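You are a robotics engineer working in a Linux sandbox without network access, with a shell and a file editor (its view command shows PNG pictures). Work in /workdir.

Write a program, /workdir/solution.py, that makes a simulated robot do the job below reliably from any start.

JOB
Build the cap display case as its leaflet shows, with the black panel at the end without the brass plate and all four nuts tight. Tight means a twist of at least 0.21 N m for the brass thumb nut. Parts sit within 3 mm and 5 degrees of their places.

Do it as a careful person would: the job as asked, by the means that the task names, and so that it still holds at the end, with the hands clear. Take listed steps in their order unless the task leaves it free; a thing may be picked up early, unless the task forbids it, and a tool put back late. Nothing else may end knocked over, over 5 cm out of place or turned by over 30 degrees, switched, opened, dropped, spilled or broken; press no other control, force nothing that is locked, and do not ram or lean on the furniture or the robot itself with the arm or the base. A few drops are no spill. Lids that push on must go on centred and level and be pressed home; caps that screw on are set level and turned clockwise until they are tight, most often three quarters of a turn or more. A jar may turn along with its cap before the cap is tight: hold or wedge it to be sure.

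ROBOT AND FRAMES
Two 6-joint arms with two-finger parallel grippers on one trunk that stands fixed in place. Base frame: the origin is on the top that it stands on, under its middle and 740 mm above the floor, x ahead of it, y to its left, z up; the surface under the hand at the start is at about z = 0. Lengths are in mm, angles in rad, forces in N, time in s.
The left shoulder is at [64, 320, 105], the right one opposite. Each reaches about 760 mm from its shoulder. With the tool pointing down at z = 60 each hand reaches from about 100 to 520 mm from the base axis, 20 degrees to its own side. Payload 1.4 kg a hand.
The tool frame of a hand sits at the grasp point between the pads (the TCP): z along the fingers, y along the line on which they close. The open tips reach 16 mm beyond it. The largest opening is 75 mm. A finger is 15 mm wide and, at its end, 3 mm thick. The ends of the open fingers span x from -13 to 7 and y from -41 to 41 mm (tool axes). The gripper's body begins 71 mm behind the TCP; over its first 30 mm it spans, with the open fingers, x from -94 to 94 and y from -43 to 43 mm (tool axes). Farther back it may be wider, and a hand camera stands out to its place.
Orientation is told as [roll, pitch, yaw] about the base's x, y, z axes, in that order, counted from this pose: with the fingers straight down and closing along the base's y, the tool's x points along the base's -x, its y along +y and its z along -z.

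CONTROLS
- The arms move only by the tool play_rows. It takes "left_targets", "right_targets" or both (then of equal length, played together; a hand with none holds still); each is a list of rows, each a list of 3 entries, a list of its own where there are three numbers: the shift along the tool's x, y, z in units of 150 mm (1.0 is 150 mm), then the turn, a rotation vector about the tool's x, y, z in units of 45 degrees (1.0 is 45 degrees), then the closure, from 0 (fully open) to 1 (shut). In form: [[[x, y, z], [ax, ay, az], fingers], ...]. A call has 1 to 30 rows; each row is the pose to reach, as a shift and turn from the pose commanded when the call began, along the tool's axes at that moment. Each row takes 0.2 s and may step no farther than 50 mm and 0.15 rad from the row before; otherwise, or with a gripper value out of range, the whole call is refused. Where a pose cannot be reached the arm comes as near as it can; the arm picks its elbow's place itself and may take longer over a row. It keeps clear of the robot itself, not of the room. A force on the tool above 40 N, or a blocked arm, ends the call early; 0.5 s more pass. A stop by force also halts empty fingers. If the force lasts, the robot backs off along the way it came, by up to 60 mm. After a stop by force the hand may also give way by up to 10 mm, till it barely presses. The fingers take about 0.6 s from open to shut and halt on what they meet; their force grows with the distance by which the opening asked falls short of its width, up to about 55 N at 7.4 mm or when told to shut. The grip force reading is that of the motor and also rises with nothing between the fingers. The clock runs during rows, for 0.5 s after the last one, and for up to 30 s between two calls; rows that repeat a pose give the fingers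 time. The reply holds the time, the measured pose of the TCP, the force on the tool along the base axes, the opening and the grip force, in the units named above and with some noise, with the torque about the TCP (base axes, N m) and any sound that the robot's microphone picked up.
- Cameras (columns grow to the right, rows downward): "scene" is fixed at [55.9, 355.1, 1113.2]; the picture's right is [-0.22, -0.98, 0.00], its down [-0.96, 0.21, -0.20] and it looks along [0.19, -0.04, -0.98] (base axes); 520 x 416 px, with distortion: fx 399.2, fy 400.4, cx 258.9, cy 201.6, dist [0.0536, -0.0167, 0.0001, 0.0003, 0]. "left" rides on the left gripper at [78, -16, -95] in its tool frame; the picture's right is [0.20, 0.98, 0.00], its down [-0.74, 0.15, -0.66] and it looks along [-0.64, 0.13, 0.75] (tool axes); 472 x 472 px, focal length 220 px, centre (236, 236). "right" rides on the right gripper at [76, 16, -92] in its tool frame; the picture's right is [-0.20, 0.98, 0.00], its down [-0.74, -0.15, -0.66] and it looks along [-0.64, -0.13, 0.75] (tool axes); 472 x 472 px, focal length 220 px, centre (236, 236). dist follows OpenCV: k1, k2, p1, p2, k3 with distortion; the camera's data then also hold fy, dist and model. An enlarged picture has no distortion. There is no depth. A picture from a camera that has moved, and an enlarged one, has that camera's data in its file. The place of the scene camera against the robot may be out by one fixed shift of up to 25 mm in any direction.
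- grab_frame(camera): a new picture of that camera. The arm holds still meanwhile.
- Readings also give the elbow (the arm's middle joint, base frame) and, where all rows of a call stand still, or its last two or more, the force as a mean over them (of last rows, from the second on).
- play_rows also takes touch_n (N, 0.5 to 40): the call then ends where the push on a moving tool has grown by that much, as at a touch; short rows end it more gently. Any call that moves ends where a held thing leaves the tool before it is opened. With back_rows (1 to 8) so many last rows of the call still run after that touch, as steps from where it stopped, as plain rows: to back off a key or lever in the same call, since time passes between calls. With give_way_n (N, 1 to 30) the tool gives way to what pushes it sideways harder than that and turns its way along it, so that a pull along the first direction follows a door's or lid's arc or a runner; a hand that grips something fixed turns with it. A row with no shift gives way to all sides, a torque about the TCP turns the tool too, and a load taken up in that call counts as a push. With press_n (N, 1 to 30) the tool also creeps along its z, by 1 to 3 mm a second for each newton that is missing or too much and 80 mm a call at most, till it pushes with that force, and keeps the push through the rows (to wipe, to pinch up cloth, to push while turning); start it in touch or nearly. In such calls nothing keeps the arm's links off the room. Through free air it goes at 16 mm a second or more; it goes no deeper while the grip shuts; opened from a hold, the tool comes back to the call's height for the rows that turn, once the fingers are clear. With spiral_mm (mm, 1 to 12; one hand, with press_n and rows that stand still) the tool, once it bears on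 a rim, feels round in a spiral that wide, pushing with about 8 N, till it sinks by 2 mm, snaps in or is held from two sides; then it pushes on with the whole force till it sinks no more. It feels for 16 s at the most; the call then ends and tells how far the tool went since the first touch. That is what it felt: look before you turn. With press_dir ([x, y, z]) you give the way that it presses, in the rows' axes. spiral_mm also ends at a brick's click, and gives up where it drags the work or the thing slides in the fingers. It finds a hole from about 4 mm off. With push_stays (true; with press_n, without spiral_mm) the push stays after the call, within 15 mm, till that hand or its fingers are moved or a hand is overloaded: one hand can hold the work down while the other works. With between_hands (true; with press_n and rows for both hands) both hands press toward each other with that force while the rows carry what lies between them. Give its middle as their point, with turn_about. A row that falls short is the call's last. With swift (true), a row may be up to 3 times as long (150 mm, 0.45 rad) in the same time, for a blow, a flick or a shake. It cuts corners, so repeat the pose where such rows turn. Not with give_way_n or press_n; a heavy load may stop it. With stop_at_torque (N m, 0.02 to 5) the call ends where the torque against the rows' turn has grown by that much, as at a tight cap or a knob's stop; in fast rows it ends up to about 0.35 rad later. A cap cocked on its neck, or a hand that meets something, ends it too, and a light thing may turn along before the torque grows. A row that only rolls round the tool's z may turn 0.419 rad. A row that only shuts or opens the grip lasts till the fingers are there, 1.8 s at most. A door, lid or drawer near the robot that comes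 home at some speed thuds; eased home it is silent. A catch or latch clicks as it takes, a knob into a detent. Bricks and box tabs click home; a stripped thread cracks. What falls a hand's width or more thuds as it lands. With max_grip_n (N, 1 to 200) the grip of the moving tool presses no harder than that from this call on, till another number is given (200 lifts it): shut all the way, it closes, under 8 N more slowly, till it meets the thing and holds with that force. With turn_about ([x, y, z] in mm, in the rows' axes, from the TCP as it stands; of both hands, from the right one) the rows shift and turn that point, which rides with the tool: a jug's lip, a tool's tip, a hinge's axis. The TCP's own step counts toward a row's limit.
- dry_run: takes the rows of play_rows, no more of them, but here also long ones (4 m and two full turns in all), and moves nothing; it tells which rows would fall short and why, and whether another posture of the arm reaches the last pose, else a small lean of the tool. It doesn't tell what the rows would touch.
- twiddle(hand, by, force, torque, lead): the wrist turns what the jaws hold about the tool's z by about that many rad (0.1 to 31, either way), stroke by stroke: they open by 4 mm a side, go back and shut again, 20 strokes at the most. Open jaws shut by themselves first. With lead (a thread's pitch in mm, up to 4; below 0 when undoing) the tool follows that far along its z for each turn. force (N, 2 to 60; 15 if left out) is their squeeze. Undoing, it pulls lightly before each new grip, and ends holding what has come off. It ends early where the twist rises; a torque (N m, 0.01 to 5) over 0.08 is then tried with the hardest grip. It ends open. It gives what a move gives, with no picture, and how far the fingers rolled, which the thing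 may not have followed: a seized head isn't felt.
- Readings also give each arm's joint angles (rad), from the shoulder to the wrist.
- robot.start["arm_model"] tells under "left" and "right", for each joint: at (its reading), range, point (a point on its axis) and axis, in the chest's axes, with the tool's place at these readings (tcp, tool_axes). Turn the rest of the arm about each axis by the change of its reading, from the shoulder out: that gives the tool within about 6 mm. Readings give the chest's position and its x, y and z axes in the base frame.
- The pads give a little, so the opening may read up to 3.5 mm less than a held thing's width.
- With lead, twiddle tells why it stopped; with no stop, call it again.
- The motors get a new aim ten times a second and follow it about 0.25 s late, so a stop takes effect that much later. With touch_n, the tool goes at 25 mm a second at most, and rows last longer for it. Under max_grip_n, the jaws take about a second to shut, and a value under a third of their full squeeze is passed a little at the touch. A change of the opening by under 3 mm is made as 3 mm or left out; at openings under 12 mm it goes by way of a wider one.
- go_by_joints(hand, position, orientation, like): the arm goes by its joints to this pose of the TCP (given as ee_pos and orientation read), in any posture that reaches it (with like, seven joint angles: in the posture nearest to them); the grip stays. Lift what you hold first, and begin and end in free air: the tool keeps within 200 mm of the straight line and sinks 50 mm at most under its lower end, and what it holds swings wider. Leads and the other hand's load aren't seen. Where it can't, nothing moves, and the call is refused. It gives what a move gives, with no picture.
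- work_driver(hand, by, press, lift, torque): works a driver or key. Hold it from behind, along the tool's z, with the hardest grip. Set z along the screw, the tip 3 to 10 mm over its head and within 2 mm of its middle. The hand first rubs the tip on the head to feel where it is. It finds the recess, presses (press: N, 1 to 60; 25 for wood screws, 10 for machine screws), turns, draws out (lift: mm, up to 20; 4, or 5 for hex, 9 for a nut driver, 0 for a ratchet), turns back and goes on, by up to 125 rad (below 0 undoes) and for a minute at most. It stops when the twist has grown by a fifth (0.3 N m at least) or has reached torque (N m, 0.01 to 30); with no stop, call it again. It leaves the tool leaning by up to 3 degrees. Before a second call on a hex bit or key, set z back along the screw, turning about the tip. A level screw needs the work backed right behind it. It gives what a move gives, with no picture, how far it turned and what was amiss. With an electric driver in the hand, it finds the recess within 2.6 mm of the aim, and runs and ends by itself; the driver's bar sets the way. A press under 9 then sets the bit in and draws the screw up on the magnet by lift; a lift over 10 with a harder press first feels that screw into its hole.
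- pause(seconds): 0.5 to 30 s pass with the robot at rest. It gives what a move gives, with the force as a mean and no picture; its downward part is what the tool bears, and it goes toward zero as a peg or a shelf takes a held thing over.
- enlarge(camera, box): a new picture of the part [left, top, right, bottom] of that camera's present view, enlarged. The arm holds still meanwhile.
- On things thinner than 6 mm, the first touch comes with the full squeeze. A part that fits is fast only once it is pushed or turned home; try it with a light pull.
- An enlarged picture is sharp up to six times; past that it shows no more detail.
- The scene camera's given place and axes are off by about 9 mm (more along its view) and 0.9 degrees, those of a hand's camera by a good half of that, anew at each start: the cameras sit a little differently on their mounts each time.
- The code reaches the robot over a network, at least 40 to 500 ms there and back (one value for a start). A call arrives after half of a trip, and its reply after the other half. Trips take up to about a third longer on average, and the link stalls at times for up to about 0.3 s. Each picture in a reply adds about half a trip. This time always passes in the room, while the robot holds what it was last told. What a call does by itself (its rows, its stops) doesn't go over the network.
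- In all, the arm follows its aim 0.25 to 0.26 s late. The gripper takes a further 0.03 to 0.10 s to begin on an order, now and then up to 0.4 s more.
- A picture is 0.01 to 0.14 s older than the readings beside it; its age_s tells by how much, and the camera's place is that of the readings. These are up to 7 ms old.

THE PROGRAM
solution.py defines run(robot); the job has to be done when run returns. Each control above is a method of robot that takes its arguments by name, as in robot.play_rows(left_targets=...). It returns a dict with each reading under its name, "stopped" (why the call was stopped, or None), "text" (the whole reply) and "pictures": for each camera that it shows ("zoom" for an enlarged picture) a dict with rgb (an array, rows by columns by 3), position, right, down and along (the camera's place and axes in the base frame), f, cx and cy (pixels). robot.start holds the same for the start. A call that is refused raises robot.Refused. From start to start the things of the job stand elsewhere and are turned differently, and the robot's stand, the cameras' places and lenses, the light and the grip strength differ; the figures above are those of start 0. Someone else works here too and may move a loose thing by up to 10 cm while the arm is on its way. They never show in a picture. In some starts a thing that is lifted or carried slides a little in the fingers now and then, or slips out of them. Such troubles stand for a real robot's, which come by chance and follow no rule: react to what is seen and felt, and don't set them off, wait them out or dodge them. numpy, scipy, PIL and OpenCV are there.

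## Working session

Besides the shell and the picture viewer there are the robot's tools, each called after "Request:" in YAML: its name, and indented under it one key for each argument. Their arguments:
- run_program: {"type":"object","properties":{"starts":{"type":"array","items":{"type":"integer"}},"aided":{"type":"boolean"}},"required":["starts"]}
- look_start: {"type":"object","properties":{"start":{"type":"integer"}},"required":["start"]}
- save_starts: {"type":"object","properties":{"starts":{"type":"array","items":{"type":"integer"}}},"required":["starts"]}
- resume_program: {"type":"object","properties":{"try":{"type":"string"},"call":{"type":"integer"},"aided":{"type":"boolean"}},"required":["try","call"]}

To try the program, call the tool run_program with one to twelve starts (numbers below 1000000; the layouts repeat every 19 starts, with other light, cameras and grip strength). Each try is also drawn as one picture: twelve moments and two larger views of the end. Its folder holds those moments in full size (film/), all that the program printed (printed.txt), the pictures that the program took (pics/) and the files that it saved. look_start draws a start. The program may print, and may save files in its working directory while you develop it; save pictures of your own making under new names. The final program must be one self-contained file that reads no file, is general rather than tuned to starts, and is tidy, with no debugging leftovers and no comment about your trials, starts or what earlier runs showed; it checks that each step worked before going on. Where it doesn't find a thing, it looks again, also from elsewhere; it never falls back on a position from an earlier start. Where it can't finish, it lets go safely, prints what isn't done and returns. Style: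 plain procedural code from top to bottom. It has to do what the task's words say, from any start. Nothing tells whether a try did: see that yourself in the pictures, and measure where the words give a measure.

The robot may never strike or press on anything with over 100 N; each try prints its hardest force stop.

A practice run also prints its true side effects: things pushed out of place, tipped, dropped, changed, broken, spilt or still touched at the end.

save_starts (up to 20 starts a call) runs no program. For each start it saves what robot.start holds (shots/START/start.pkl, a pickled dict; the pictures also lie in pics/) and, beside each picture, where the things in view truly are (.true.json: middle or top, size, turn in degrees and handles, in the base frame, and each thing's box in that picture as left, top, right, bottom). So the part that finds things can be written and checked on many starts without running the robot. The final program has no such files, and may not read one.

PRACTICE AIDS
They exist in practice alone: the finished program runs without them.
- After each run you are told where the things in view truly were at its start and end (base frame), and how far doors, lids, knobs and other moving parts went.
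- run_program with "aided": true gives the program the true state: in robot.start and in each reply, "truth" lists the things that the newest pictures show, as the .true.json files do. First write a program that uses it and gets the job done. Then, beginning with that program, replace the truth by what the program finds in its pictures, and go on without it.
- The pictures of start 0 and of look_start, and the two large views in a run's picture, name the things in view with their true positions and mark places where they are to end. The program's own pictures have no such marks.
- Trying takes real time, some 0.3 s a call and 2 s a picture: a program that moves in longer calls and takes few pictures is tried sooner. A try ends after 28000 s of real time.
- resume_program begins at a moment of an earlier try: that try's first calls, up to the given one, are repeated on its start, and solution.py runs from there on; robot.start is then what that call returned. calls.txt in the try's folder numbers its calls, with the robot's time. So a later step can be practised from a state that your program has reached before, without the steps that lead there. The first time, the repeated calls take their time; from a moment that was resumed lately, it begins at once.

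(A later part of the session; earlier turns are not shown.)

```bash
cd /workdir; cat mk.sh; wc -l src/*.py; cat src/p1*.py src/p2*.py
```

```text
#!/bin/bash
# usage: mk.sh [state.pkl to resume from]
cd /workdir
{ cat src/p1.py; if [ -n "$1" ]; then echo "RESUME = '/workdir/runs/$1'"; else echo "RESUME = None"; fi; cat src/dev.py src/p2.py src/p3.py src/p4.py src/p5.py src/p6.py src/p7.py; [ -f src/p8.py ] && cat src/p8.py; cat src/p9.py; } > solution.py
python3 -c "import sys;sys.path.insert(0,'/workdir');import solution" && wc -l solution.py
   61 src/dev.py
   30 src/e1.py
   26 src/e2.py
   32 src/e3.py
   82 src/kin.py
  161 src/p1.py
  240 src/p2.py
  214 src/p3.py
  148 src/p4.py
   52 src/p5.py
  126 src/p6.py
   47 src/p7.py
  196 src/p8.py
  179 src/p9.py
   63 src/s1.py
 1657 total
"""Builds the cap display case.  Lengths are in mm, angles in rad, poses are 4 x 4 matrices."""
import itertools

import cv2
import numpy as np
from scipy import ndimage
from scipy.optimize import least_squares
from scipy.spatial.transform import Rotation


class Trouble(Exception):
    """A step did not work."""


# ---------------------------------------------------------------- poses

DEG = np.pi / 180


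def rot(vector):
    return cv2.Rodrigues(np.array(vector, float))[0]


def rotvec(R):
    return Rotation.from_matrix(R).as_rotvec()


def rx(angle):
    return rot([angle, 0, 0])


def ry(angle):
    return rot([0, angle, 0])


def rz(angle):
    return rot([0, 0, angle])


def pose(R=np.eye(3), place=(0, 0, 0)):
    T = np.eye(4)
    T[:3, :3], T[:3, 3] = R, place
    return T


def shift(x, y, z):
    return pose(place=(x, y, z))


def up(height):
    return shift(0, 0, height)


def flat(x, y, yaw=0.0, z=0.0):
    return pose(rz(yaw), (x, y, z))


def nudge(six):
    return pose(rot(six[:3]), six[3:6])


def six_of(T):
    return np.r_[rotvec(T[:3, :3]), T[:3, 3]]


def inv(T):
    return pose(T[:3, :3].T, -T[:3, :3].T @ T[:3, 3])


def apply(T, points):
    return np.asarray(points, float) @ T[:3, :3].T + T[:3, 3]


def between(A, B, part):
    turn = rot(part * rotvec(A[:3, :3].T @ B[:3, :3]))
    return pose(A[:3, :3] @ turn, A[:3, 3] + part * (B[:3, 3] - A[:3, 3]))


def yaw_of(T):
    return np.arctan2(T[1, 0] - T[0, 1], T[0, 0] + T[1, 1])


def wrap(angle, period=2 * np.pi):
    return (angle + period / 2) % period - period / 2


def norm(vectors):
    return np.linalg.norm(vectors, axis=-1)


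def corners(xs, ys, zs):
    return np.array(list(itertools.product(xs, ys, zs)), float)


# ---------------------------------------------------------------- the arms' geometry

DOWN = np.diag([-1.0, 1.0, -1.0])
SIDE = {'left': 1.0, 'right': -1.0}
LOW = np.array([-2.58, -1.535, 0.55, -1.535, -1.535, -2.059])
HIGH = np.array([2.58, 2.059, 3.054, 1.535, 1.535, 2.059])
UPPER, FORE, FORE_BEND = 264.0, np.hypot(245.0, 60.0), np.arctan2(60.0, 245.0)
WRIST_TO_TCP = pose(DOWN, (-44, 0, -166.3))
PADS = np.array([-3.0, 0.0, 8.0])


def shoulder(hand):
    return np.array([60.0, 300.0 * SIDE[hand], 105.0])


def forward(hand, q):
    """The tool's pose at the joint angles: base yaw, shoulder, elbow, wrist pitch, wrist yaw, roll."""
    T = pose(rz(q[0]), shoulder(hand)) @ pose(ry(q[1]), (20, 0, 0))
    T = T @ pose(ry(q[2] - np.pi / 2), (0, 0, UPPER)) @ pose(ry(q[3] - np.pi / 2), (245, 0, 60))
    return T @ pose(rx(q[4]) @ rz(q[5]), (0, 0, -74)) @ WRIST_TO_TCP


def inverse(hand, T):
    """The joint angles for a pose of the tool; not numbers where the arm is too short."""
    wrist = apply(T, WRIST_TO_TCP[:3, 3]) - shoulder(hand)
    yaw = np.arctan2(wrist[1], wrist[0])
    R = rz(-yaw) @ T[:3, :3] @ DOWN
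    pitch, swing, roll = np.arctan2(R[0, 2], R[2, 2]), -np.arcsin(R[1, 2]), np.arctan2(R[1, 0], R[1, 1])
    out, up = np.hypot(*wrist[:2]) - 20 + 74 * np.sin(pitch), wrist[2] + 74 * np.cos(pitch)
    span = np.hypot(out, up)
    if not UPPER - FORE < span < UPPER + FORE:
        return np.full(6, np.nan)
    lean = np.arctan2(out, up) - np.arccos((UPPER ** 2 + span ** 2 - FORE ** 2) / (2 * UPPER * span))
    elbow = np.pi - np.arccos((UPPER ** 2 + FORE ** 2 - span ** 2) / (2 * UPPER * FORE)) + FORE_BEND
    return np.array([yaw, lean, elbow, pitch - lean - elbow + np.pi, swing, roll])


def pointing(place, tilt, heading, roll=0.0):
    """A pose of the tool whose fingers lean from straight down by tilt toward heading."""
    return pose(rz(heading) @ ry(-tilt) @ rz(roll) @ DOWN, place)


def hand_parts(hand, width):
    """Two fingers and their carriage as corner points in the tool's frame."""
    parts = []
    for side in (-1, 1):
        inner = side * width / 2
        parts.append(np.vstack([corners((-13, 7), (inner, inner + side * 3.5), (16,)),
                                corners((-90, 8), (inner, inner + side * 12), (-55,)),
                                corners((-62, 6), (inner + side * 23,), (-44, -55))]))
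    return parts + [corners((-95, 8), (-50, 50), (-55, -110))]


def camera_box(hand):
    return corners((72, 98), (-6 * SIDE[hand], -29 * SIDE[hand]), (-89, -116))


def self_clearance(hand, q):
    """How far the hand's camera and fingers stay from the arm's own column and upper arm, and the mast."""
    points = apply(forward(hand, q), np.vstack([camera_box(hand), corners((-13, 7), (-40, 40), (16,))]))
    root = shoulder(hand) + rz(q[0]) @ [20, 0, 0]
    way = rz(q[0]) @ ry(q[1]) @ [0, 0, 1]
    along = np.clip((points - root) @ way, 0, UPPER)
    column = np.hypot(norm(points[:, :2] - shoulder(hand)[:2]), np.maximum(points[:, 2] - 105, 0))
    return min(norm(points - root - along[:, None] * way).min(), column.min(), norm(points[:, :2]).min() - 15)


# ---------------------------------------------------------------- moving

FRICTION = np.array([6.0, 8.0, 7.5, 6.0, 5.5, 5.5]) / 1000
STIFFNESS = np.array([80.0, 80.0, 80.0, 10.0, 10.0, 10.0]) * 1000
BACKLASH = 0.0023
ABOVE_ALL = 178.0


def read_pose(reply, hand):
    R = Rotation.from_euler('xyz', reply[hand + '_orientation']).as_matrix() @ DOWN
    return pose(R, reply[hand + '_ee_pos'])


def camera_pose(picture):
    axes = np.array([picture['right'], picture['down'], picture['along']]).T
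    return pose(Rotation.from_matrix(axes).as_matrix(), picture['position'])


def new_arm(robot, hand):
    """An arm's state.  'fault' holds the errors of its stand (6), joints (6) and camera mount (6)."""
    tool = read_pose(robot.start, hand)
    q = inverse(hand, tool)
    return dict(robot=robot, hand=hand, lens=inv(tool) @ camera_pose(robot.start['pictures'][hand]),
                fault=np.zeros(18), sent=tool, q=q, aim=q, motor=q[0], way=np.zeros(6), bias=np.zeros(6),
                grip=0.0, dice=np.random.default_rng(1), width=robot.start[hand + '_gripper_width'], load=np.zeros((0, 3)))


def sag(q):
    """How far the gears yield to the arm's weight, by their spring and their backlash."""
    fore, pitch = q[1] + q[2] - np.pi / 2, q[1] + q[2] + q[3] - np.pi
    wrist, swing = -1.8 * np.sin(pitch), -0.66 * np.sin(q[4]) * np.cos(pitch)
    elbow = wrist + 5.4 * np.cos(fore) + 1.5 * np.sin(fore)
    lean = elbow + 8.9 * np.sin(q[1])
    return np.array([0, 0.62 * lean + 4.6 * (np.tanh((lean + 0.5) / 0.4) - 1), 1.1 * elbow, 3.6 * wrist,
                     8.4 * swing + 1.55 * np.tanh(swing / 0.03), 0]) / 1000


def tool_at(arm, q, fault=None):
    """Where the tool truly is at these joint readings."""
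    fault = arm['fault'] if fault is None else fault
    return nudge(fault[:6]) @ forward(arm['hand'], q + fault[6:12] + sag(q))


def lens_at(arm, q, fault=None):
    fault = arm['fault'] if fault is None else fault
    return tool_at(arm, q, fault) @ arm['lens'] @ nudge(fault[12:])


def joints_for(arm, T):
    q = inverse(arm['hand'], inv(nudge(arm['fault'][:6])) @ T) - arm['fault'][6:12]
    return q - sag(q - sag(q - sag(q)))


def tool_now(arm):
    return tool_at(arm, arm['q'])


def tool_aim(arm):
    return tool_at(arm, arm['aim'])


def leeway(arm, T):
    """The least angle left to any joint's end at this pose; negative where it can't be taken."""
    q = joints_for(arm, T)
    if np.isnan(q[0]):
        return -1.0
    return min((q - LOW).min(), (HIGH - q).min(), (self_clearance(arm['hand'], q) - 44) / 150)


def hand_points(arm):
    return np.vstack(hand_parts(arm['hand'], arm['width']) + [camera_box(arm['hand']), arm['load']])


def take_reading(arm, tool):
    """Keeps the joint angles; the base joint's link follows its motor with backlash."""
    q = inverse(arm['hand'], tool)
    arm['motor'] = q[0]
    q[0] = np.clip(arm['q'][0], q[0] - BACKLASH, q[0] + BACKLASH)
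    arm['q'] = q


def take_reply(arm, reply):
    hand = arm['hand']
    take_reading(arm, read_pose(reply, hand))
    arm['width'] = reply[hand + '_gripper_width']
    arm['force'], arm['torque'] = np.array(reply[hand + '_ft_force']), np.array(reply[hand + '_wrist_torque'])


def restart_command(arm):
    """Sets the commanded pose anew to where the arm is, so that later rows count from a known pose."""
    hand = arm['hand']
    T = forward(hand, np.clip(arm['q'], LOW, HIGH))
    angles = Rotation.from_matrix(T[:3, :3] @ DOWN).as_euler('xyz')
    try:
        take_reply(arm, arm['robot'].go_by_joints(hand=hand, position=T[:3, 3].tolist(), orientation=angles.tolist()))
    except arm['robot'].Refused:
        pass
    arm['sent'], arm['aim'], arm['way'], arm['bias'] = T, arm['q'], np.zeros(6), np.zeros(6)


def give(arm, q, point, force):
    """How far the soft joints have to be led for this point of the tool to push with force."""
    here = apply(forward(arm['hand'], q), point)
    slopes = [(apply(forward(arm['hand'], q + 1e-4 * change), point) - here) / 1e-4 for change in np.eye(6)]
    return np.array(slopes) @ force / STIFFNESS


def play(arm, path, push=0.0, **options):
    """Plays joint angles, a row each, leading every joint by its friction and by push.  Tells whether all rows ran."""
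    hand, poses, sent = arm['hand'], [], arm['sent']
    for q in path:
        if np.isnan(q[0]):
            raise Trouble('a pose is out of reach')
        arm['way'] = np.clip(arm['way'] + (q - arm['aim']) / 0.003, -1, 1)
        arm['aim'] = q
        lead = arm['bias'] + arm['way'] * FRICTION + push
        goal = forward(hand, np.clip(q + lead, LOW - 0.02, HIGH + 0.02))
        step = six_of(inv(sent) @ goal)
        count = int(max(norm(step[:3]) / 0.145, norm(step[3:]) / 48)) + 1
        poses += [between(sent, goal, (k + 1) / count) for k in range(count)]
        sent = goal
    for first in range(0, len(poses), 30):
        steps = [six_of(inv(arm['sent']) @ T) for T in poses[first:first + 30]]
        rows = [[(s[3:] / 150).tolist(), (s[:3] / (np.pi / 4)).tolist(), arm['grip']] for s in steps]
        reply = arm['robot'].play_rows(**{hand + '_targets': rows}, **options)
        arm['sent'] = poses[first + len(rows) - 1]
        take_reply(arm, reply)
        if reply['stopped'] or any('out of reach' in key for key in reply):
            restart_command(arm)
            return False
    return True


def eased(count):
    return (1 - np.cos(np.pi * np.arange(1, count + 1) / count)) / 2


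def glide(arm, goal, step=15.0, rest=0, push=0.0):
    """Moves the tool along a straight line."""
    start = tool_aim(arm)
    change = six_of(inv(start) @ goal)
    count = int(1.5 * max(norm(change[3:]), 300 * norm(change[:3])) / step) + 1
    path = [joints_for(arm, between(start, goal, part)) for part in eased(count)]
    return play(arm, path + path[-1:] * rest, push)


def raised(arm, q, floor):
    """The joint angles with the shoulder leant back until the hand and its load are above floor."""
    q, points = q.copy(), hand_points(arm)
    while apply(tool_at(arm, q), points)[:, 2].min() < floor and q[1] > LOW[1]:
        q[1] -= 0.01
    return q


def drawn_in(arm, q, reach=290.0):
    """Joint angles that hold the tool as q does, but no farther out than reach."""
    T = tool_at(arm, q)
    out = T[:2, 3] - shoulder(arm['hand'])[:2]
    for radius in np.arange(reach, norm(out), 20.0):
        nearer = shift(*(out * (radius / norm(out) - 1)), 0) @ T
        if leeway(arm, nearer) > 0.02:
            return joints_for(arm, nearer)
    return q


def travel(arm, goal, step=40.0, rest=0, floor=ABOVE_ALL):
    """Goes by the joints to the joint angles goal, over everything on the table and drawn in while it swings."""
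    stops = [arm['aim'], raised(arm, arm['aim'], floor), raised(arm, goal, floor), goal]
    if abs(goal[0] - arm['aim'][0]) > 0.3:
        stops[2:2] = [drawn_in(arm, stops[1]), drawn_in(arm, stops[2])]
    path = []
    for k, (start, end) in enumerate(zip(stops, stops[1:])):
        if abs(end - start).max() > 1e-6:
            count = int(1.3 * norm((end - start) * [400, 400, 350, 300, 250, 250]) / step) + 1
            leg = [start + part * (end - start) for part in eased(count)]
            path += [raised(arm, q, floor) for q in leg] if 0 < k < len(stops) - 2 else leg
    return play(arm, path + [goal] * rest)


def straight_above(arm, T):
    """The pose over T at which the hand and its load clear everything, or as near to that as the arm gets."""
    points = hand_points(arm)
    while apply(T, points)[:, 2].min() < ABOVE_ALL and leeway(arm, up(4) @ T) > 0.01:
        T = up(4) @ T
    return T


def rise(arm):
    here = tool_aim(arm)
    above = straight_above(arm, here)
    if above is not here:
        glide(arm, above)


def go_to(arm, goal):
    """Rises, crosses over everything on the table and comes straight down to goal."""
    rise(arm)
    start, end = tool_aim(arm), straight_above(arm, goal)
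    line = [between(start, end, part) for part in np.linspace(0, 1, 20)]
    if all(leeway(arm, T) > 0 and apply(T, hand_points(arm))[:, 2].min() > ABOVE_ALL - 2 for T in line):
        glide(arm, end, 25)
    else:
        travel(arm, joints_for(arm, end), 25 if len(arm['load']) else 40)
    glide(arm, goal, 12, rest=1)


def trim(arm, gain=0.7):
    """After a move: leads each joint from now on by what it has fallen short of its aim."""
    arm['bias'] = arm['bias'] + gain * (arm['aim'] - arm['q'])


def settle(arm, goal, near=1.0, points=PADS[None]):
    """Brings the tool to goal in free air, till these points of it are that near to their places sideways."""
    if abs(joints_for(arm, goal) - arm['aim']).max() > 1e-6:
        glide(arm, goal, 5, rest=1)
    for k in range(14):
        miss = apply(tool_now(arm), points) - apply(goal, points)
        if norm(miss * [1, 1, 0.35]).max() < near * (1 + k / 20):
            break
        lead = 0.8 * (arm['aim'] - arm['q'])
        way = np.clip(arm['way'] + lead / FRICTION, -1, 1) if k else arm['way']
        arm['bias'], arm['way'] = arm['bias'] + lead - (way - arm['way']) * FRICTION, way
        play(arm, [arm['aim']] * 2)
    DEV['settle'].append((near, k, norm(miss * [1, 1, 0.35]).max()))


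def relax(arm):
    """Takes the lead off the joints, so that the hand neither pushes nor pulls."""
    bias = arm['bias']
    for part in (0.6, 0.3, 0) if abs(bias).max() > 0.04 else (0,):
        arm['aim'], arm['bias'], arm['way'] = arm['q'], part * bias, np.zeros(6)
        play(arm, [arm['aim']] * 2)


def set_grip(arm, width, force=200):
    """Opens the fingers to width, or shuts them with force for a width of 0."""
    arm['grip'] = 1.0 if width == 0 else float(np.clip(1 - width / 75.5, 0, 1))
    play(arm, [arm['aim']] * 2, max_grip_n=force)
```

```bash
cd /workdir; cat src/p3*.py src/p4*.py
```

```text
# ---------------------------------------------------------------- pictures and edges

def project(picture, points):
    """Array coordinates of points that are given in the camera's frame."""
    depth = np.maximum(points[..., 2:], 1.0)
    return picture['f'] * points[..., :2] / depth + [picture['cx'] - 0.5, picture['cy'] - 0.5]


def hand_shadow(arm, picture):
    """Marks the pixels of the whole picture that the hand itself covers."""
    mask = np.zeros(picture['rgb'].shape[:2], np.uint8)
    for part in hand_parts(arm['hand'], arm['width'])[:2]:
        spots = project(picture, apply(inv(arm['lens'] @ nudge(arm['fault'][12:])), part))
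        cv2.fillConvexPoly(mask, cv2.convexHull(spots.astype(np.int32)), 1)
    mask[340:, 40:-40] = 1
    return cv2.dilate(mask, np.ones((9, 9) if arm['fault'].any() else (27, 27))) > 0


def new_shot(arm, pictures):
    take_reading(arm, camera_pose(pictures[0]) @ inv(arm['lens']))
    return dict(pictures=pictures, q=arm['q'], eye=lens_at(arm, arm['q']), hidden=hand_shadow(arm, pictures[0]))


def shoot(arm, close_ups=()):
    """Takes a picture, and an enlarged one round each set of points in close_ups."""
    robot, hand = arm['robot'], arm['hand']
    whole = robot.grab_frame(camera=hand)['pictures'][hand]
    shot = new_shot(arm, [whole])
    size = whole['rgb'].shape[0]
    for points in close_ups:
        seen = apply(inv(shot['eye']), points)
        spots = np.clip(project(whole, seen), 0, size)
        half = int(np.clip(np.ptp(spots, axis=0).max() / 2 + 12, size / 10, size / 3))
        u, v = np.clip((spots.min(0) + spots.max(0)) / 2, half, size - half).astype(int).tolist()
        if in_sight(shot, seen).any():
            box = [u - half, v - half, u + half, v + half]
            shot['pictures'].append(robot.enlarge(camera=hand, box=box)['pictures']['zoom'])
    return shot


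def in_sight(shot, seen, picture=None):
    """Which points, given in the camera's frame, lie in the picture and are not behind the hand."""
    picture, last = picture or shot['pictures'][0], np.array(shot['hidden'].shape[::-1]) - 1
    spots = project(picture, seen)
    u, v = np.moveaxis(np.clip(project(shot['pictures'][0], seen), 0, last).astype(int), -1, 0)
    return (seen[..., 2] > 20) & ((spots > 3) & (spots < last - 3)).all(-1) & ~shot['hidden'][v, u]


def chain(points, closed=True):
    points = np.array(points, float)
    return list(zip(points, np.roll(points, -1, 0)))[:None if closed else -1]


def rectangle(half_x, half_y, z, middle=(0, 0)):
    return chain([(middle[0] + x * half_x, middle[1] + y * half_y, z) for x, y in ((1, 1), (-1, 1), (-1, -1), (1, -1))])


def dots(lines, gap):
    """Points along the lines, with the lines' directions."""
    points, ways = [np.zeros((0, 3))], [np.zeros((0, 3))]
    for start, end in lines:
        count = int(np.clip(norm(end - start) / gap, 2, 40))
        points.append(start + np.linspace(0.5, count - 0.5, count)[:, None] / count * (end - start))
        ways.append(np.tile(end - start, (count, 1)))
    return np.vstack(points), np.vstack(ways)


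def shape(lines=(), gap=3.0, turned=(), solids=()):
    """A thing's edges: straight lines; bodies turned about z, as (x, y, outline of radius and height,
    whether its creases show); and boxes (lowest and highest corner) that hide what is behind them."""
    return dict(straight=dots(lines, gap), turned=list(turned), solids=np.array(solids, float).reshape(-1, 2, 3))


def turned_edges(x, y, outline, creases, eye):
    """The rims and the silhouette of a turned body, seen from eye."""
    outline, eye = np.array(outline, float), eye - [x, y, 0]
    far, bearing = norm(eye[:2]), np.arctan2(eye[1], eye[0])
    radius, z = outline[:-1].T
    rise, spread = np.diff(outline[:, 1]), np.diff(outline[:, 0])
    limit = np.clip((radius + spread * (eye[2] - z) / np.maximum(rise, 1e-6)) / far, -1, 1)
    facing = np.arccos(limit)
    lines, points, ways = [], [], []
    for k in np.flatnonzero((abs(limit) < 1) & (rise > 2)):
        for angle in (bearing - facing[k], bearing + facing[k]):
            lines.append([np.array([x + r * np.cos(angle), y + r * np.sin(angle), h]) for r, h in outline[k:k + 2]])
    for k in range(1, len(facing)):
        r, h = outline[k]
        angles = np.linspace(-np.pi, np.pi, int(np.clip(4 * r, 16, 120)), endpoint=False) + 0.01
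        below, above = abs(angles) < facing[k - 1], abs(angles) < facing[k]
        angles = bearing + angles[(below | above) if creases else (below ^ above)]
        points.append(np.c_[x + r * np.cos(angles), y + r * np.sin(angles), np.full(len(angles), h)])
        ways.append(np.c_[-np.sin(angles), np.cos(angles), 0 * angles])
    sides = dots(lines, 3.0)
    return np.vstack(points + [sides[0]]), np.vstack(ways + [sides[1]])


def visible_edges(model, eye):
    parts = [model['straight']] + [turned_edges(*body, eye) for body in model['turned']]
    points, ways = (np.vstack(part) for part in zip(*parts))
    rays = (eye - points)[:, None, None]
    cuts = (model['solids'] + [[0.3], [-0.3]] - points[:, None, None]) / np.where(abs(rays) < 1e-9, 1e-9, rays)
    enter, leave = cuts.min(2).max(2), cuts.max(2).min(2)
    free = ~((enter < leave) & (leave > 0) & (enter < 1)).any(1)
    return points[free], ways[free]


def find_edges(picture, seen, ways, reach):
    """Looks across each expected edge, reach pixels far.  Gives the planes through the camera in which
    the edges were found, scaled to pixels, and how clearly each was found (0 to 1)."""
    spots = project(picture, seen)
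    along = ways[:, :2] - seen[:, :2] / seen[:, 2:] * ways[:, 2:]
    along /= norm(along)[:, None] + 1e-9
    across = np.c_[-along[:, 1], along[:, 0]]
    steps = np.arange(-np.ceil(reach.max()) - 2, np.ceil(reach.max()) + 2.1, 0.5)
    image, profile = picture['rgb'].astype(np.float32), 0
    for k in (-1.5, -0.5, 0.5, 1.5):
        grid = (spots[:, None] + steps[:, None] * across[:, None] + k * along[:, None]).astype(np.float32)
        profile = profile + cv2.remap(image, grid, None, cv2.INTER_LINEAR, borderMode=cv2.BORDER_REPLICATE)
    profile /= profile.mean((1, 2), keepdims=True) / 2 + 2 * image.mean() + 20
    slope = ndimage.gaussian_filter1d(profile, 1.4, axis=1, order=1, mode='nearest')
    contrast = norm(slope @ np.array([[2 / 3, 6, 0], [2 / 3, -6, 4], [2 / 3, 0, -4]], np.float32))
    inner = contrast[:, 1:-1]
    peaks = (inner >= contrast[:, :-2]) & (inner > contrast[:, 2:]) & (abs(steps[1:-1]) < reach[:, None] + 0.5)
    score = peaks * np.minimum(inner, 0.15) * np.exp(-0.7 * (steps[1:-1] / reach[:, None]) ** 2)
    best, each = score.argmax(1) + 1, np.arange(len(seen))
    before, top, after = (contrast[each, best + k] for k in (-1, 0, 1))
    offset = steps[best] + np.clip(0.25 * (before - after) / np.minimum(before - 2 * top + after, -1e-9), -0.25, 0.25)
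    found = seen[:, :2] / seen[:, 2:] * picture['f'] + offset[:, None] * across
    planes = np.c_[across * picture['f'], -(across * found).sum(1)]
    return planes, np.clip((top - 0.02) / 0.04, 0, 1) * (score.max(1) > 0)


def match_edges(shots, model, T, reach):
    """For each edge point of the model at T: the point, its plane in the world, mm per pixel, clearness."""
    rows = [np.zeros((0, 9))]
    for shot in shots:
        to_camera = inv(shot['eye']) @ T
        points, ways = visible_edges(model, inv(to_camera)[:3, 3])
        seen = apply(to_camera, points)
        for picture in shot['pictures']:
            grain = np.maximum(seen[:, 2], 1) / picture['f']
            use = in_sight(shot, seen, picture) & (reach / grain < 45)
            if use.any():
                planes, clear = find_edges(picture, seen[use], ways[use] @ to_camera[:3, :3].T,
                                           np.maximum(reach / grain[use], 2.0))
                normals = planes @ shot['eye'][:3, :3].T / picture['f']
                rows.append(np.c_[points[use], normals, normals @ shot['eye'][:3, 3], grain[use], clear])
    return np.vstack(rows)


def fit(shots, model, guess, doubt, reaches, start=None):
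    """Fits a thing's pose to its edges.  doubt is how far the guess may be out (turns and shifts in the
    thing's frame).  Gives the pose, the share of edge points that agree and the information matrix."""
    T, prior = guess if start is None else start, np.diag(1 / np.square(doubt))
    for reach in reaches:
        rows = match_edges(shots, model, T, reach)
        points, normals, (level, grain, clear) = rows[:, :3], rows[:, 3:6], rows[:, 6:].T
        noise = np.hypot(0.45 * grain, 0.2 if len(shots) == 1 else 0.45)
        for width in (reach / 2, reach / 4, reach / 6, reach / 6):
            miss = (apply(T, points) * normals).sum(1) - level
            local = normals @ T[:3, :3]
            slopes = np.c_[np.cross(points, local), local]
            scale = np.maximum(noise, width)
            weight = 0.15 * clear / (scale ** 2 + miss ** 2)
            information = slopes.T @ (slopes * weight[:, None])
            pull = slopes.T @ (weight * miss) + prior @ six_of(inv(guess) @ T)
            T = T @ nudge(-np.linalg.solve(information + prior, pull))
    agree = (clear * (abs(miss) < 1.6 * noise)).sum() / (len(miss) + 10)
    return T, agree, information


def best_fit(shots, kind, guess, doubt, reaches):
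    """The best of the fits that start from each of the kind's changes in turn, and its agreement."""
    T, agree, _ = fit(shots, kind['shape'], guess, doubt, reaches)
    for changes in kind['changes']:
        fits = [fit(shots, kind['shape'], guess, doubt, reaches[-4:], T @ change)[:2] for change in changes]
        T, agree = max(fits + [(T, agree)], key=lambda result: result[1])
    return T, agree


def top_view(shots, tint, places):
    """A colour measure at a grid of places, averaged over the shots, and where it is known."""
    total, weights = 0, 1e-12
    for shot in shots:
        picture, seen = shot['pictures'][0], apply(inv(shot['eye']), places)
        image = np.log(cv2.GaussianBlur(picture['rgb'].astype(np.float32), (0, 0), 0.7) + 4) @ np.float32(tint)
        weight = in_sight(shot, seen) * np.maximum(shot['eye'][2, 3] - places[..., 2], 0) / norm(seen) ** 2
        total = total + weight * cv2.remap(image, project(picture, seen).astype(np.float32), None, cv2.INTER_LINEAR)
        weights = weights + weight
    return total / weights, weights > 1e-9


def likely_places(shots, kind, area, count, yaw=0.0):
    """The level poses in the area (x from, x to, y from, y to) where the kind's pattern shows best."""
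    step, half = kind['step'], int(kind['size'] / kind['step'])
    xs, ys = (np.arange(low - half * step, high + half * step + step, step) for low, high in (area[:2], area[2:]))
    view, known = top_view(shots, kind['tint'], np.dstack(np.broadcast_arrays(xs[:, None], ys, kind['height'])))
    if not known.any():
        return []
    view = np.float32(np.clip(view - np.median(view[known]), *kind['span']) * known)
    u, v = np.mgrid[-half:half + 1, -half:half + 1] * step
    scores = []
    for turn in yaw + kind['turns']:
        kernels = kind['pattern'](u * np.cos(turn) + v * np.sin(turn), v * np.cos(turn) - u * np.sin(turn))
        scores.append(np.min([cv2.matchTemplate(view, np.float32(k), cv2.TM_CCORR) for k in kernels], 0))
    best, turns, found = np.max(scores, 0), np.argmax(scores, 0), []
    i, j = np.indices(best.shape)
    while len(found) < count and best.max() > kind['least']:
        a, b = np.unravel_index(best.argmax(), best.shape)
        found.append(flat(xs[a + half], ys[b + half], yaw + kind['turns'][turns[a, b]], kind['rests']))
        best[np.hypot(i - a, j - b) * step < kind['apart']] = -9
    return found


# ---------------------------------------------------------------- the kit

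PLINTH_TOP, POST_TOP, ROD_TOP, PEG = 24.0, 144.0, 158.0, (35.0, 0.0)
POST_HEIGHT, PANEL_HEIGHT, LID_THICK, NUT_HEIGHT = 128.0, 119.0, 3.2, 14.0
RODS = [(146.0, -98.0), (146.0, 98.0), (-146.0, -98.0), (-146.0, 98.0)]


def plinth_shape():
    lines = rectangle(164, 116, PLINTH_TOP) + rectangle(164, 116, 2.5)
    for rod in RODS:
        lines += rectangle(11.5, 11.5, PLINTH_TOP, rod)
    rods = [(*rod, [(2.6, 30), (2.6, 144), (2.9, 146), (2.9, 155)], False) for rod in RODS]
    return shape(lines, 4.0, rods, [[(-164, -116, -5), (164, 116, PLINTH_TOP)]])


def post_shape():
    """The frame of a post, as of a panel, is at the middle of its top."""
    side = np.array([(11, -11, 0), (11, -2.3, 0), (6, -2.3, 0), (6, 2.3, 0), (11, 2.3, 0)])
    top = np.vstack([side @ rz(k * np.pi / 2).T for k in range(4)])
    outer, drop = top[abs(top).max(1) > 10], np.array([0, 0, POST_HEIGHT])
    lines = chain(top) + [(p, p - drop) for p in outer]
    lines += [(a - drop, b - drop) for a, b in chain(outer) if norm(a - b) > 6]
    return shape(lines, 2.0, [(0, 0, [(4.5, 0), (3.5, 0), (0, 0)], True)], [[(-11, -11, -POST_HEIGHT), (11, 11, 0)]])


def posted_shape():
    """The plinth with its four posts."""
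    plinth, post = plinth_shape(), post_shape()
    tops = [np.array([*rod, POST_TOP]) for rod in RODS]
    points = np.vstack([plinth['straight'][0]] + [post['straight'][0] + top for top in tops])
    ways = np.vstack([plinth['straight'][1]] + [post['straight'][1]] * 4)
    return dict(straight=(points, ways), turned=plinth['turned'], solids=np.vstack([plinth['solids']] + [post['solids'] + top for top in tops]))


def panel_shape(length):
    lines = rectangle(length / 2, 1.55, 0) + rectangle(length / 2, 1.55, -PANEL_HEIGHT)
    lines += [(p, p - [0, 0, PANEL_HEIGHT]) for p in corners((-length / 2, length / 2), (-1.55, 1.55), (0,))]
    return shape(lines, 3.0, solids=[[(-length / 2, -1.55, -PANEL_HEIGHT), (length / 2, 1.55, 0)]])


def block_shape():
    dome = [(0, 0), (66.2, 0)] + [(66.2 * np.cos(a), 8 + 56.4 * np.sin(a)) for a in np.linspace(0, 1.35, 14)]
    return shape(turned=[(0, 0, dome, False), (0, 0, [(10.1, 66), (10.1, 81.6), (0, 81.6)], True)])


def lid_shape():
    lines = rectangle(161.8, 114, LID_THICK) + rectangle(161.8, 114, 0.2) + rectangle(152.3, 104.5, LID_THICK)
    knob = (0, 0, [(0, 19), (13.3, 19), (13.3, 27.5), (0, 27.5)], False)
    return shape(lines, 4.0, [knob], [[(-161.8, -114, -3), (161.8, 114, LID_THICK)]])


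def nut_shape():
    return shape(turned=[(0, 0, [(0, 0.3), (13.6, 0.3), (13.6, NUT_HEIGHT), (3, NUT_HEIGHT), (0, NUT_HEIGHT)], True)])


def even(zone):
    return zone / max(zone.sum(), 1)


def ring(x, y, inner, outer):
    return even((np.hypot(x, y) >= inner) & (np.hypot(x, y) < outer))


def band(x, y, half_x, half_y, inner, outer):
    beyond = np.maximum(abs(x) - half_x, abs(y) - half_y)
    return even((beyond >= inner) & (beyond < outer))


def plinth_pattern(x, y):
    return [band(x, y, 164, 116, -25, 0) - band(x, y, 164, 116, 0, 25)]


def lid_pattern(x, y):
    return [band(x, y, 162, 114, -9, 0) - (band(x, y, 162, 114, 2, 10) + band(x, y, 162, 114, -20, -11)) / 2]


def nut_pattern(x, y):
    return [ring(x, y, 0, 13) - ring(x, y, 17, 26)]


def block_pattern(x, y):
    return [ring(x, y, 0, 60) - 0.4 * ring(x, y, 70, 95)]


def post_pattern(x, y):
    top = even((np.maximum(abs(x), abs(y)) < 10.5) & (np.minimum(abs(x), abs(y)) > 3.3))
    return [top - 0.6 * ring(x, y, 0, 3.2) - 0.4 * band(x, y, 0, 0, 12, 17)]


def panel_pattern(length):
    def pattern(x, y):
        line, beside = abs(y) < 1.6, (abs(y) > 3.5) & (abs(y) < 8)

        def stripe(start, end):
            part = (x > start) & (x < end)
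            return even(line & part) - even(beside & part)
        end = length / 2
        return [stripe(0, end) / 2 + stripe(end - 25, end) / 2 - stripe(end, end + 20) * 0.7,
                stripe(-end, 0) / 2 + stripe(-end, 25 - end) / 2 - stripe(-end - 20, -end) * 0.7]
    return pattern


def grasps(spots, tilts, headings):
    """Poses of the tool in a thing's frame, with the middle of the pads at each of the spots."""
    return [pointing(spot, tilt * DEG, heading * DEG) @ shift(*-PADS) for spot in spots for tilt in tilts for heading in headings]


def panel_kind(name, length, tint):
    half = length / 2
    leans, shifts = [pose(rx(a * DEG)) for a in (-6, -4, -2, 2, 4, 6)], [shift(x, 0, 0) for x in (-12, -8, -4, 4, 8, 12)]
    return dict(name=name, shape=panel_shape(length), box=corners((-half, 0, half), (-2, 2), (-PANEL_HEIGHT, 0)),
                tops=corners(np.linspace(-half, half, 24), (0,), (0,)), pattern=panel_pattern(length), tint=tint,
                span=(-1, 1.5), height=127.0, rests=127.0, size=half + 22, step=1.5, turns=np.arange(-20, 20.1, 1) * DEG,
                least=0.05, apart=25, sure=0.42, lean=(0.06, 0.003), changes=[leans, shifts] * 2, width=3.1, opening=24, fold=2,
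                grasps=grasps([(x, 0, -16) for x in (-40, -20, 0, 20, 40)], range(24, 57, 4), (0, 180)))


PLINTH = dict(name='plinth', shape=plinth_shape(), box=corners((-164, 0, 164), (-116, 116), (PLINTH_TOP, 90)),
              tops=np.array([(*rod, ROD_TOP) for rod in RODS]), pattern=plinth_pattern, tint=(1, -1.55, 0.55),
              span=(-0.15, 0.2), height=15.0, rests=0.0, size=230, step=4, turns=np.arange(-36, 37, 2) * DEG,
              least=0.03, apart=50, sure=0.5, lean=(0.002, 0.002), changes=[])
POSTED = dict(PLINTH, shape=posted_shape())
LID = dict(name='lid', shape=lid_shape(), box=corners((-162, 0, 162), (-114, 114), (0, 20)),
           tops=corners((-9, 9), (-9, 9), (27.5,)), pattern=lid_pattern, tint=(-0.6, -0.4, 0),
           span=(-0.3, 1), height=3.0, rests=0.0, size=215, step=3, turns=np.arange(-40, 41, 1.5) * DEG,
           least=0.1, apart=30, sure=0.55, lean=(0.002, 0.002), changes=[], width=26.6, opening=50, fold=2,
           grasps=grasps([(0, 0, 23)], range(0, 46, 5), range(0, 360, 15)))
NUT = dict(name='nut', shape=nut_shape(), box=corners((-14, 14), (-14, 14), (0, NUT_HEIGHT)),
           tops=corners((-9, 9), (-9, 9), (NUT_HEIGHT,)), pattern=nut_pattern, tint=(0, 1, -1),
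           span=(-0.1, 0.8), height=9.0, rests=0.0, size=28, step=2, turns=np.zeros(1),
           least=0.15, apart=24, sure=0.5, lean=(0.002, 0.002), changes=[], width=27.2, opening=42, fold=24,
           grasps=[g for tilt in range(0, 41, 5) for g in grasps([(0, 0, 11 + tilt / 10)], (tilt,), range(0, 360, 15))])
BLOCK = dict(name='cap block', shape=block_shape(), box=corners((-66, 66), (-66, 66), (0, 82)),
             tops=np.vstack([corners((-7, 7), (-7, 7), (82,)), corners((-35, 35), (-35, 35), (46,))]),
             pattern=block_pattern, tint=(1, -0.2, -0.8),
             span=(-0.3, 0.8), height=28.0, rests=0.0, size=98, step=4, turns=np.zeros(1),
             least=0.02, apart=40, sure=0.35, lean=(0.002, 0.002), changes=[], width=20.2, opening=44, fold=24,
             grasps=grasps([(0, 0, 78)], range(10, 61, 5), range(0, 360, 15)))
POST = dict(name='post', shape=post_shape(), box=corners((-11, 11), (-11, 11), (-POST_HEIGHT, 0)),
            tops=corners((-11, 0, 11), (-11, 0, 11), (0,)), pattern=post_pattern, tint=(0, 0, 1),
            span=(-1.5, 1), height=140.0, rests=140.0, size=25, step=1.25, turns=np.arange(-45, 45, 7.5) * DEG,
            least=0.15, apart=25, sure=0.48, lean=(0.01, 0.01), changes=[], width=22.0, opening=42, fold=4,
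            grasps=grasps([(0, 0, -20)], range(24, 57, 3), range(0, 360, 90)))
SHORT = panel_kind('short panel', 182.0, (-2, 2, 0.7))
BLACK = panel_kind('black panel', 182.0, (-2, 0, 0.7))
LONG = panel_kind('long panel', 278.0, (-2, 2, 0.7))
```

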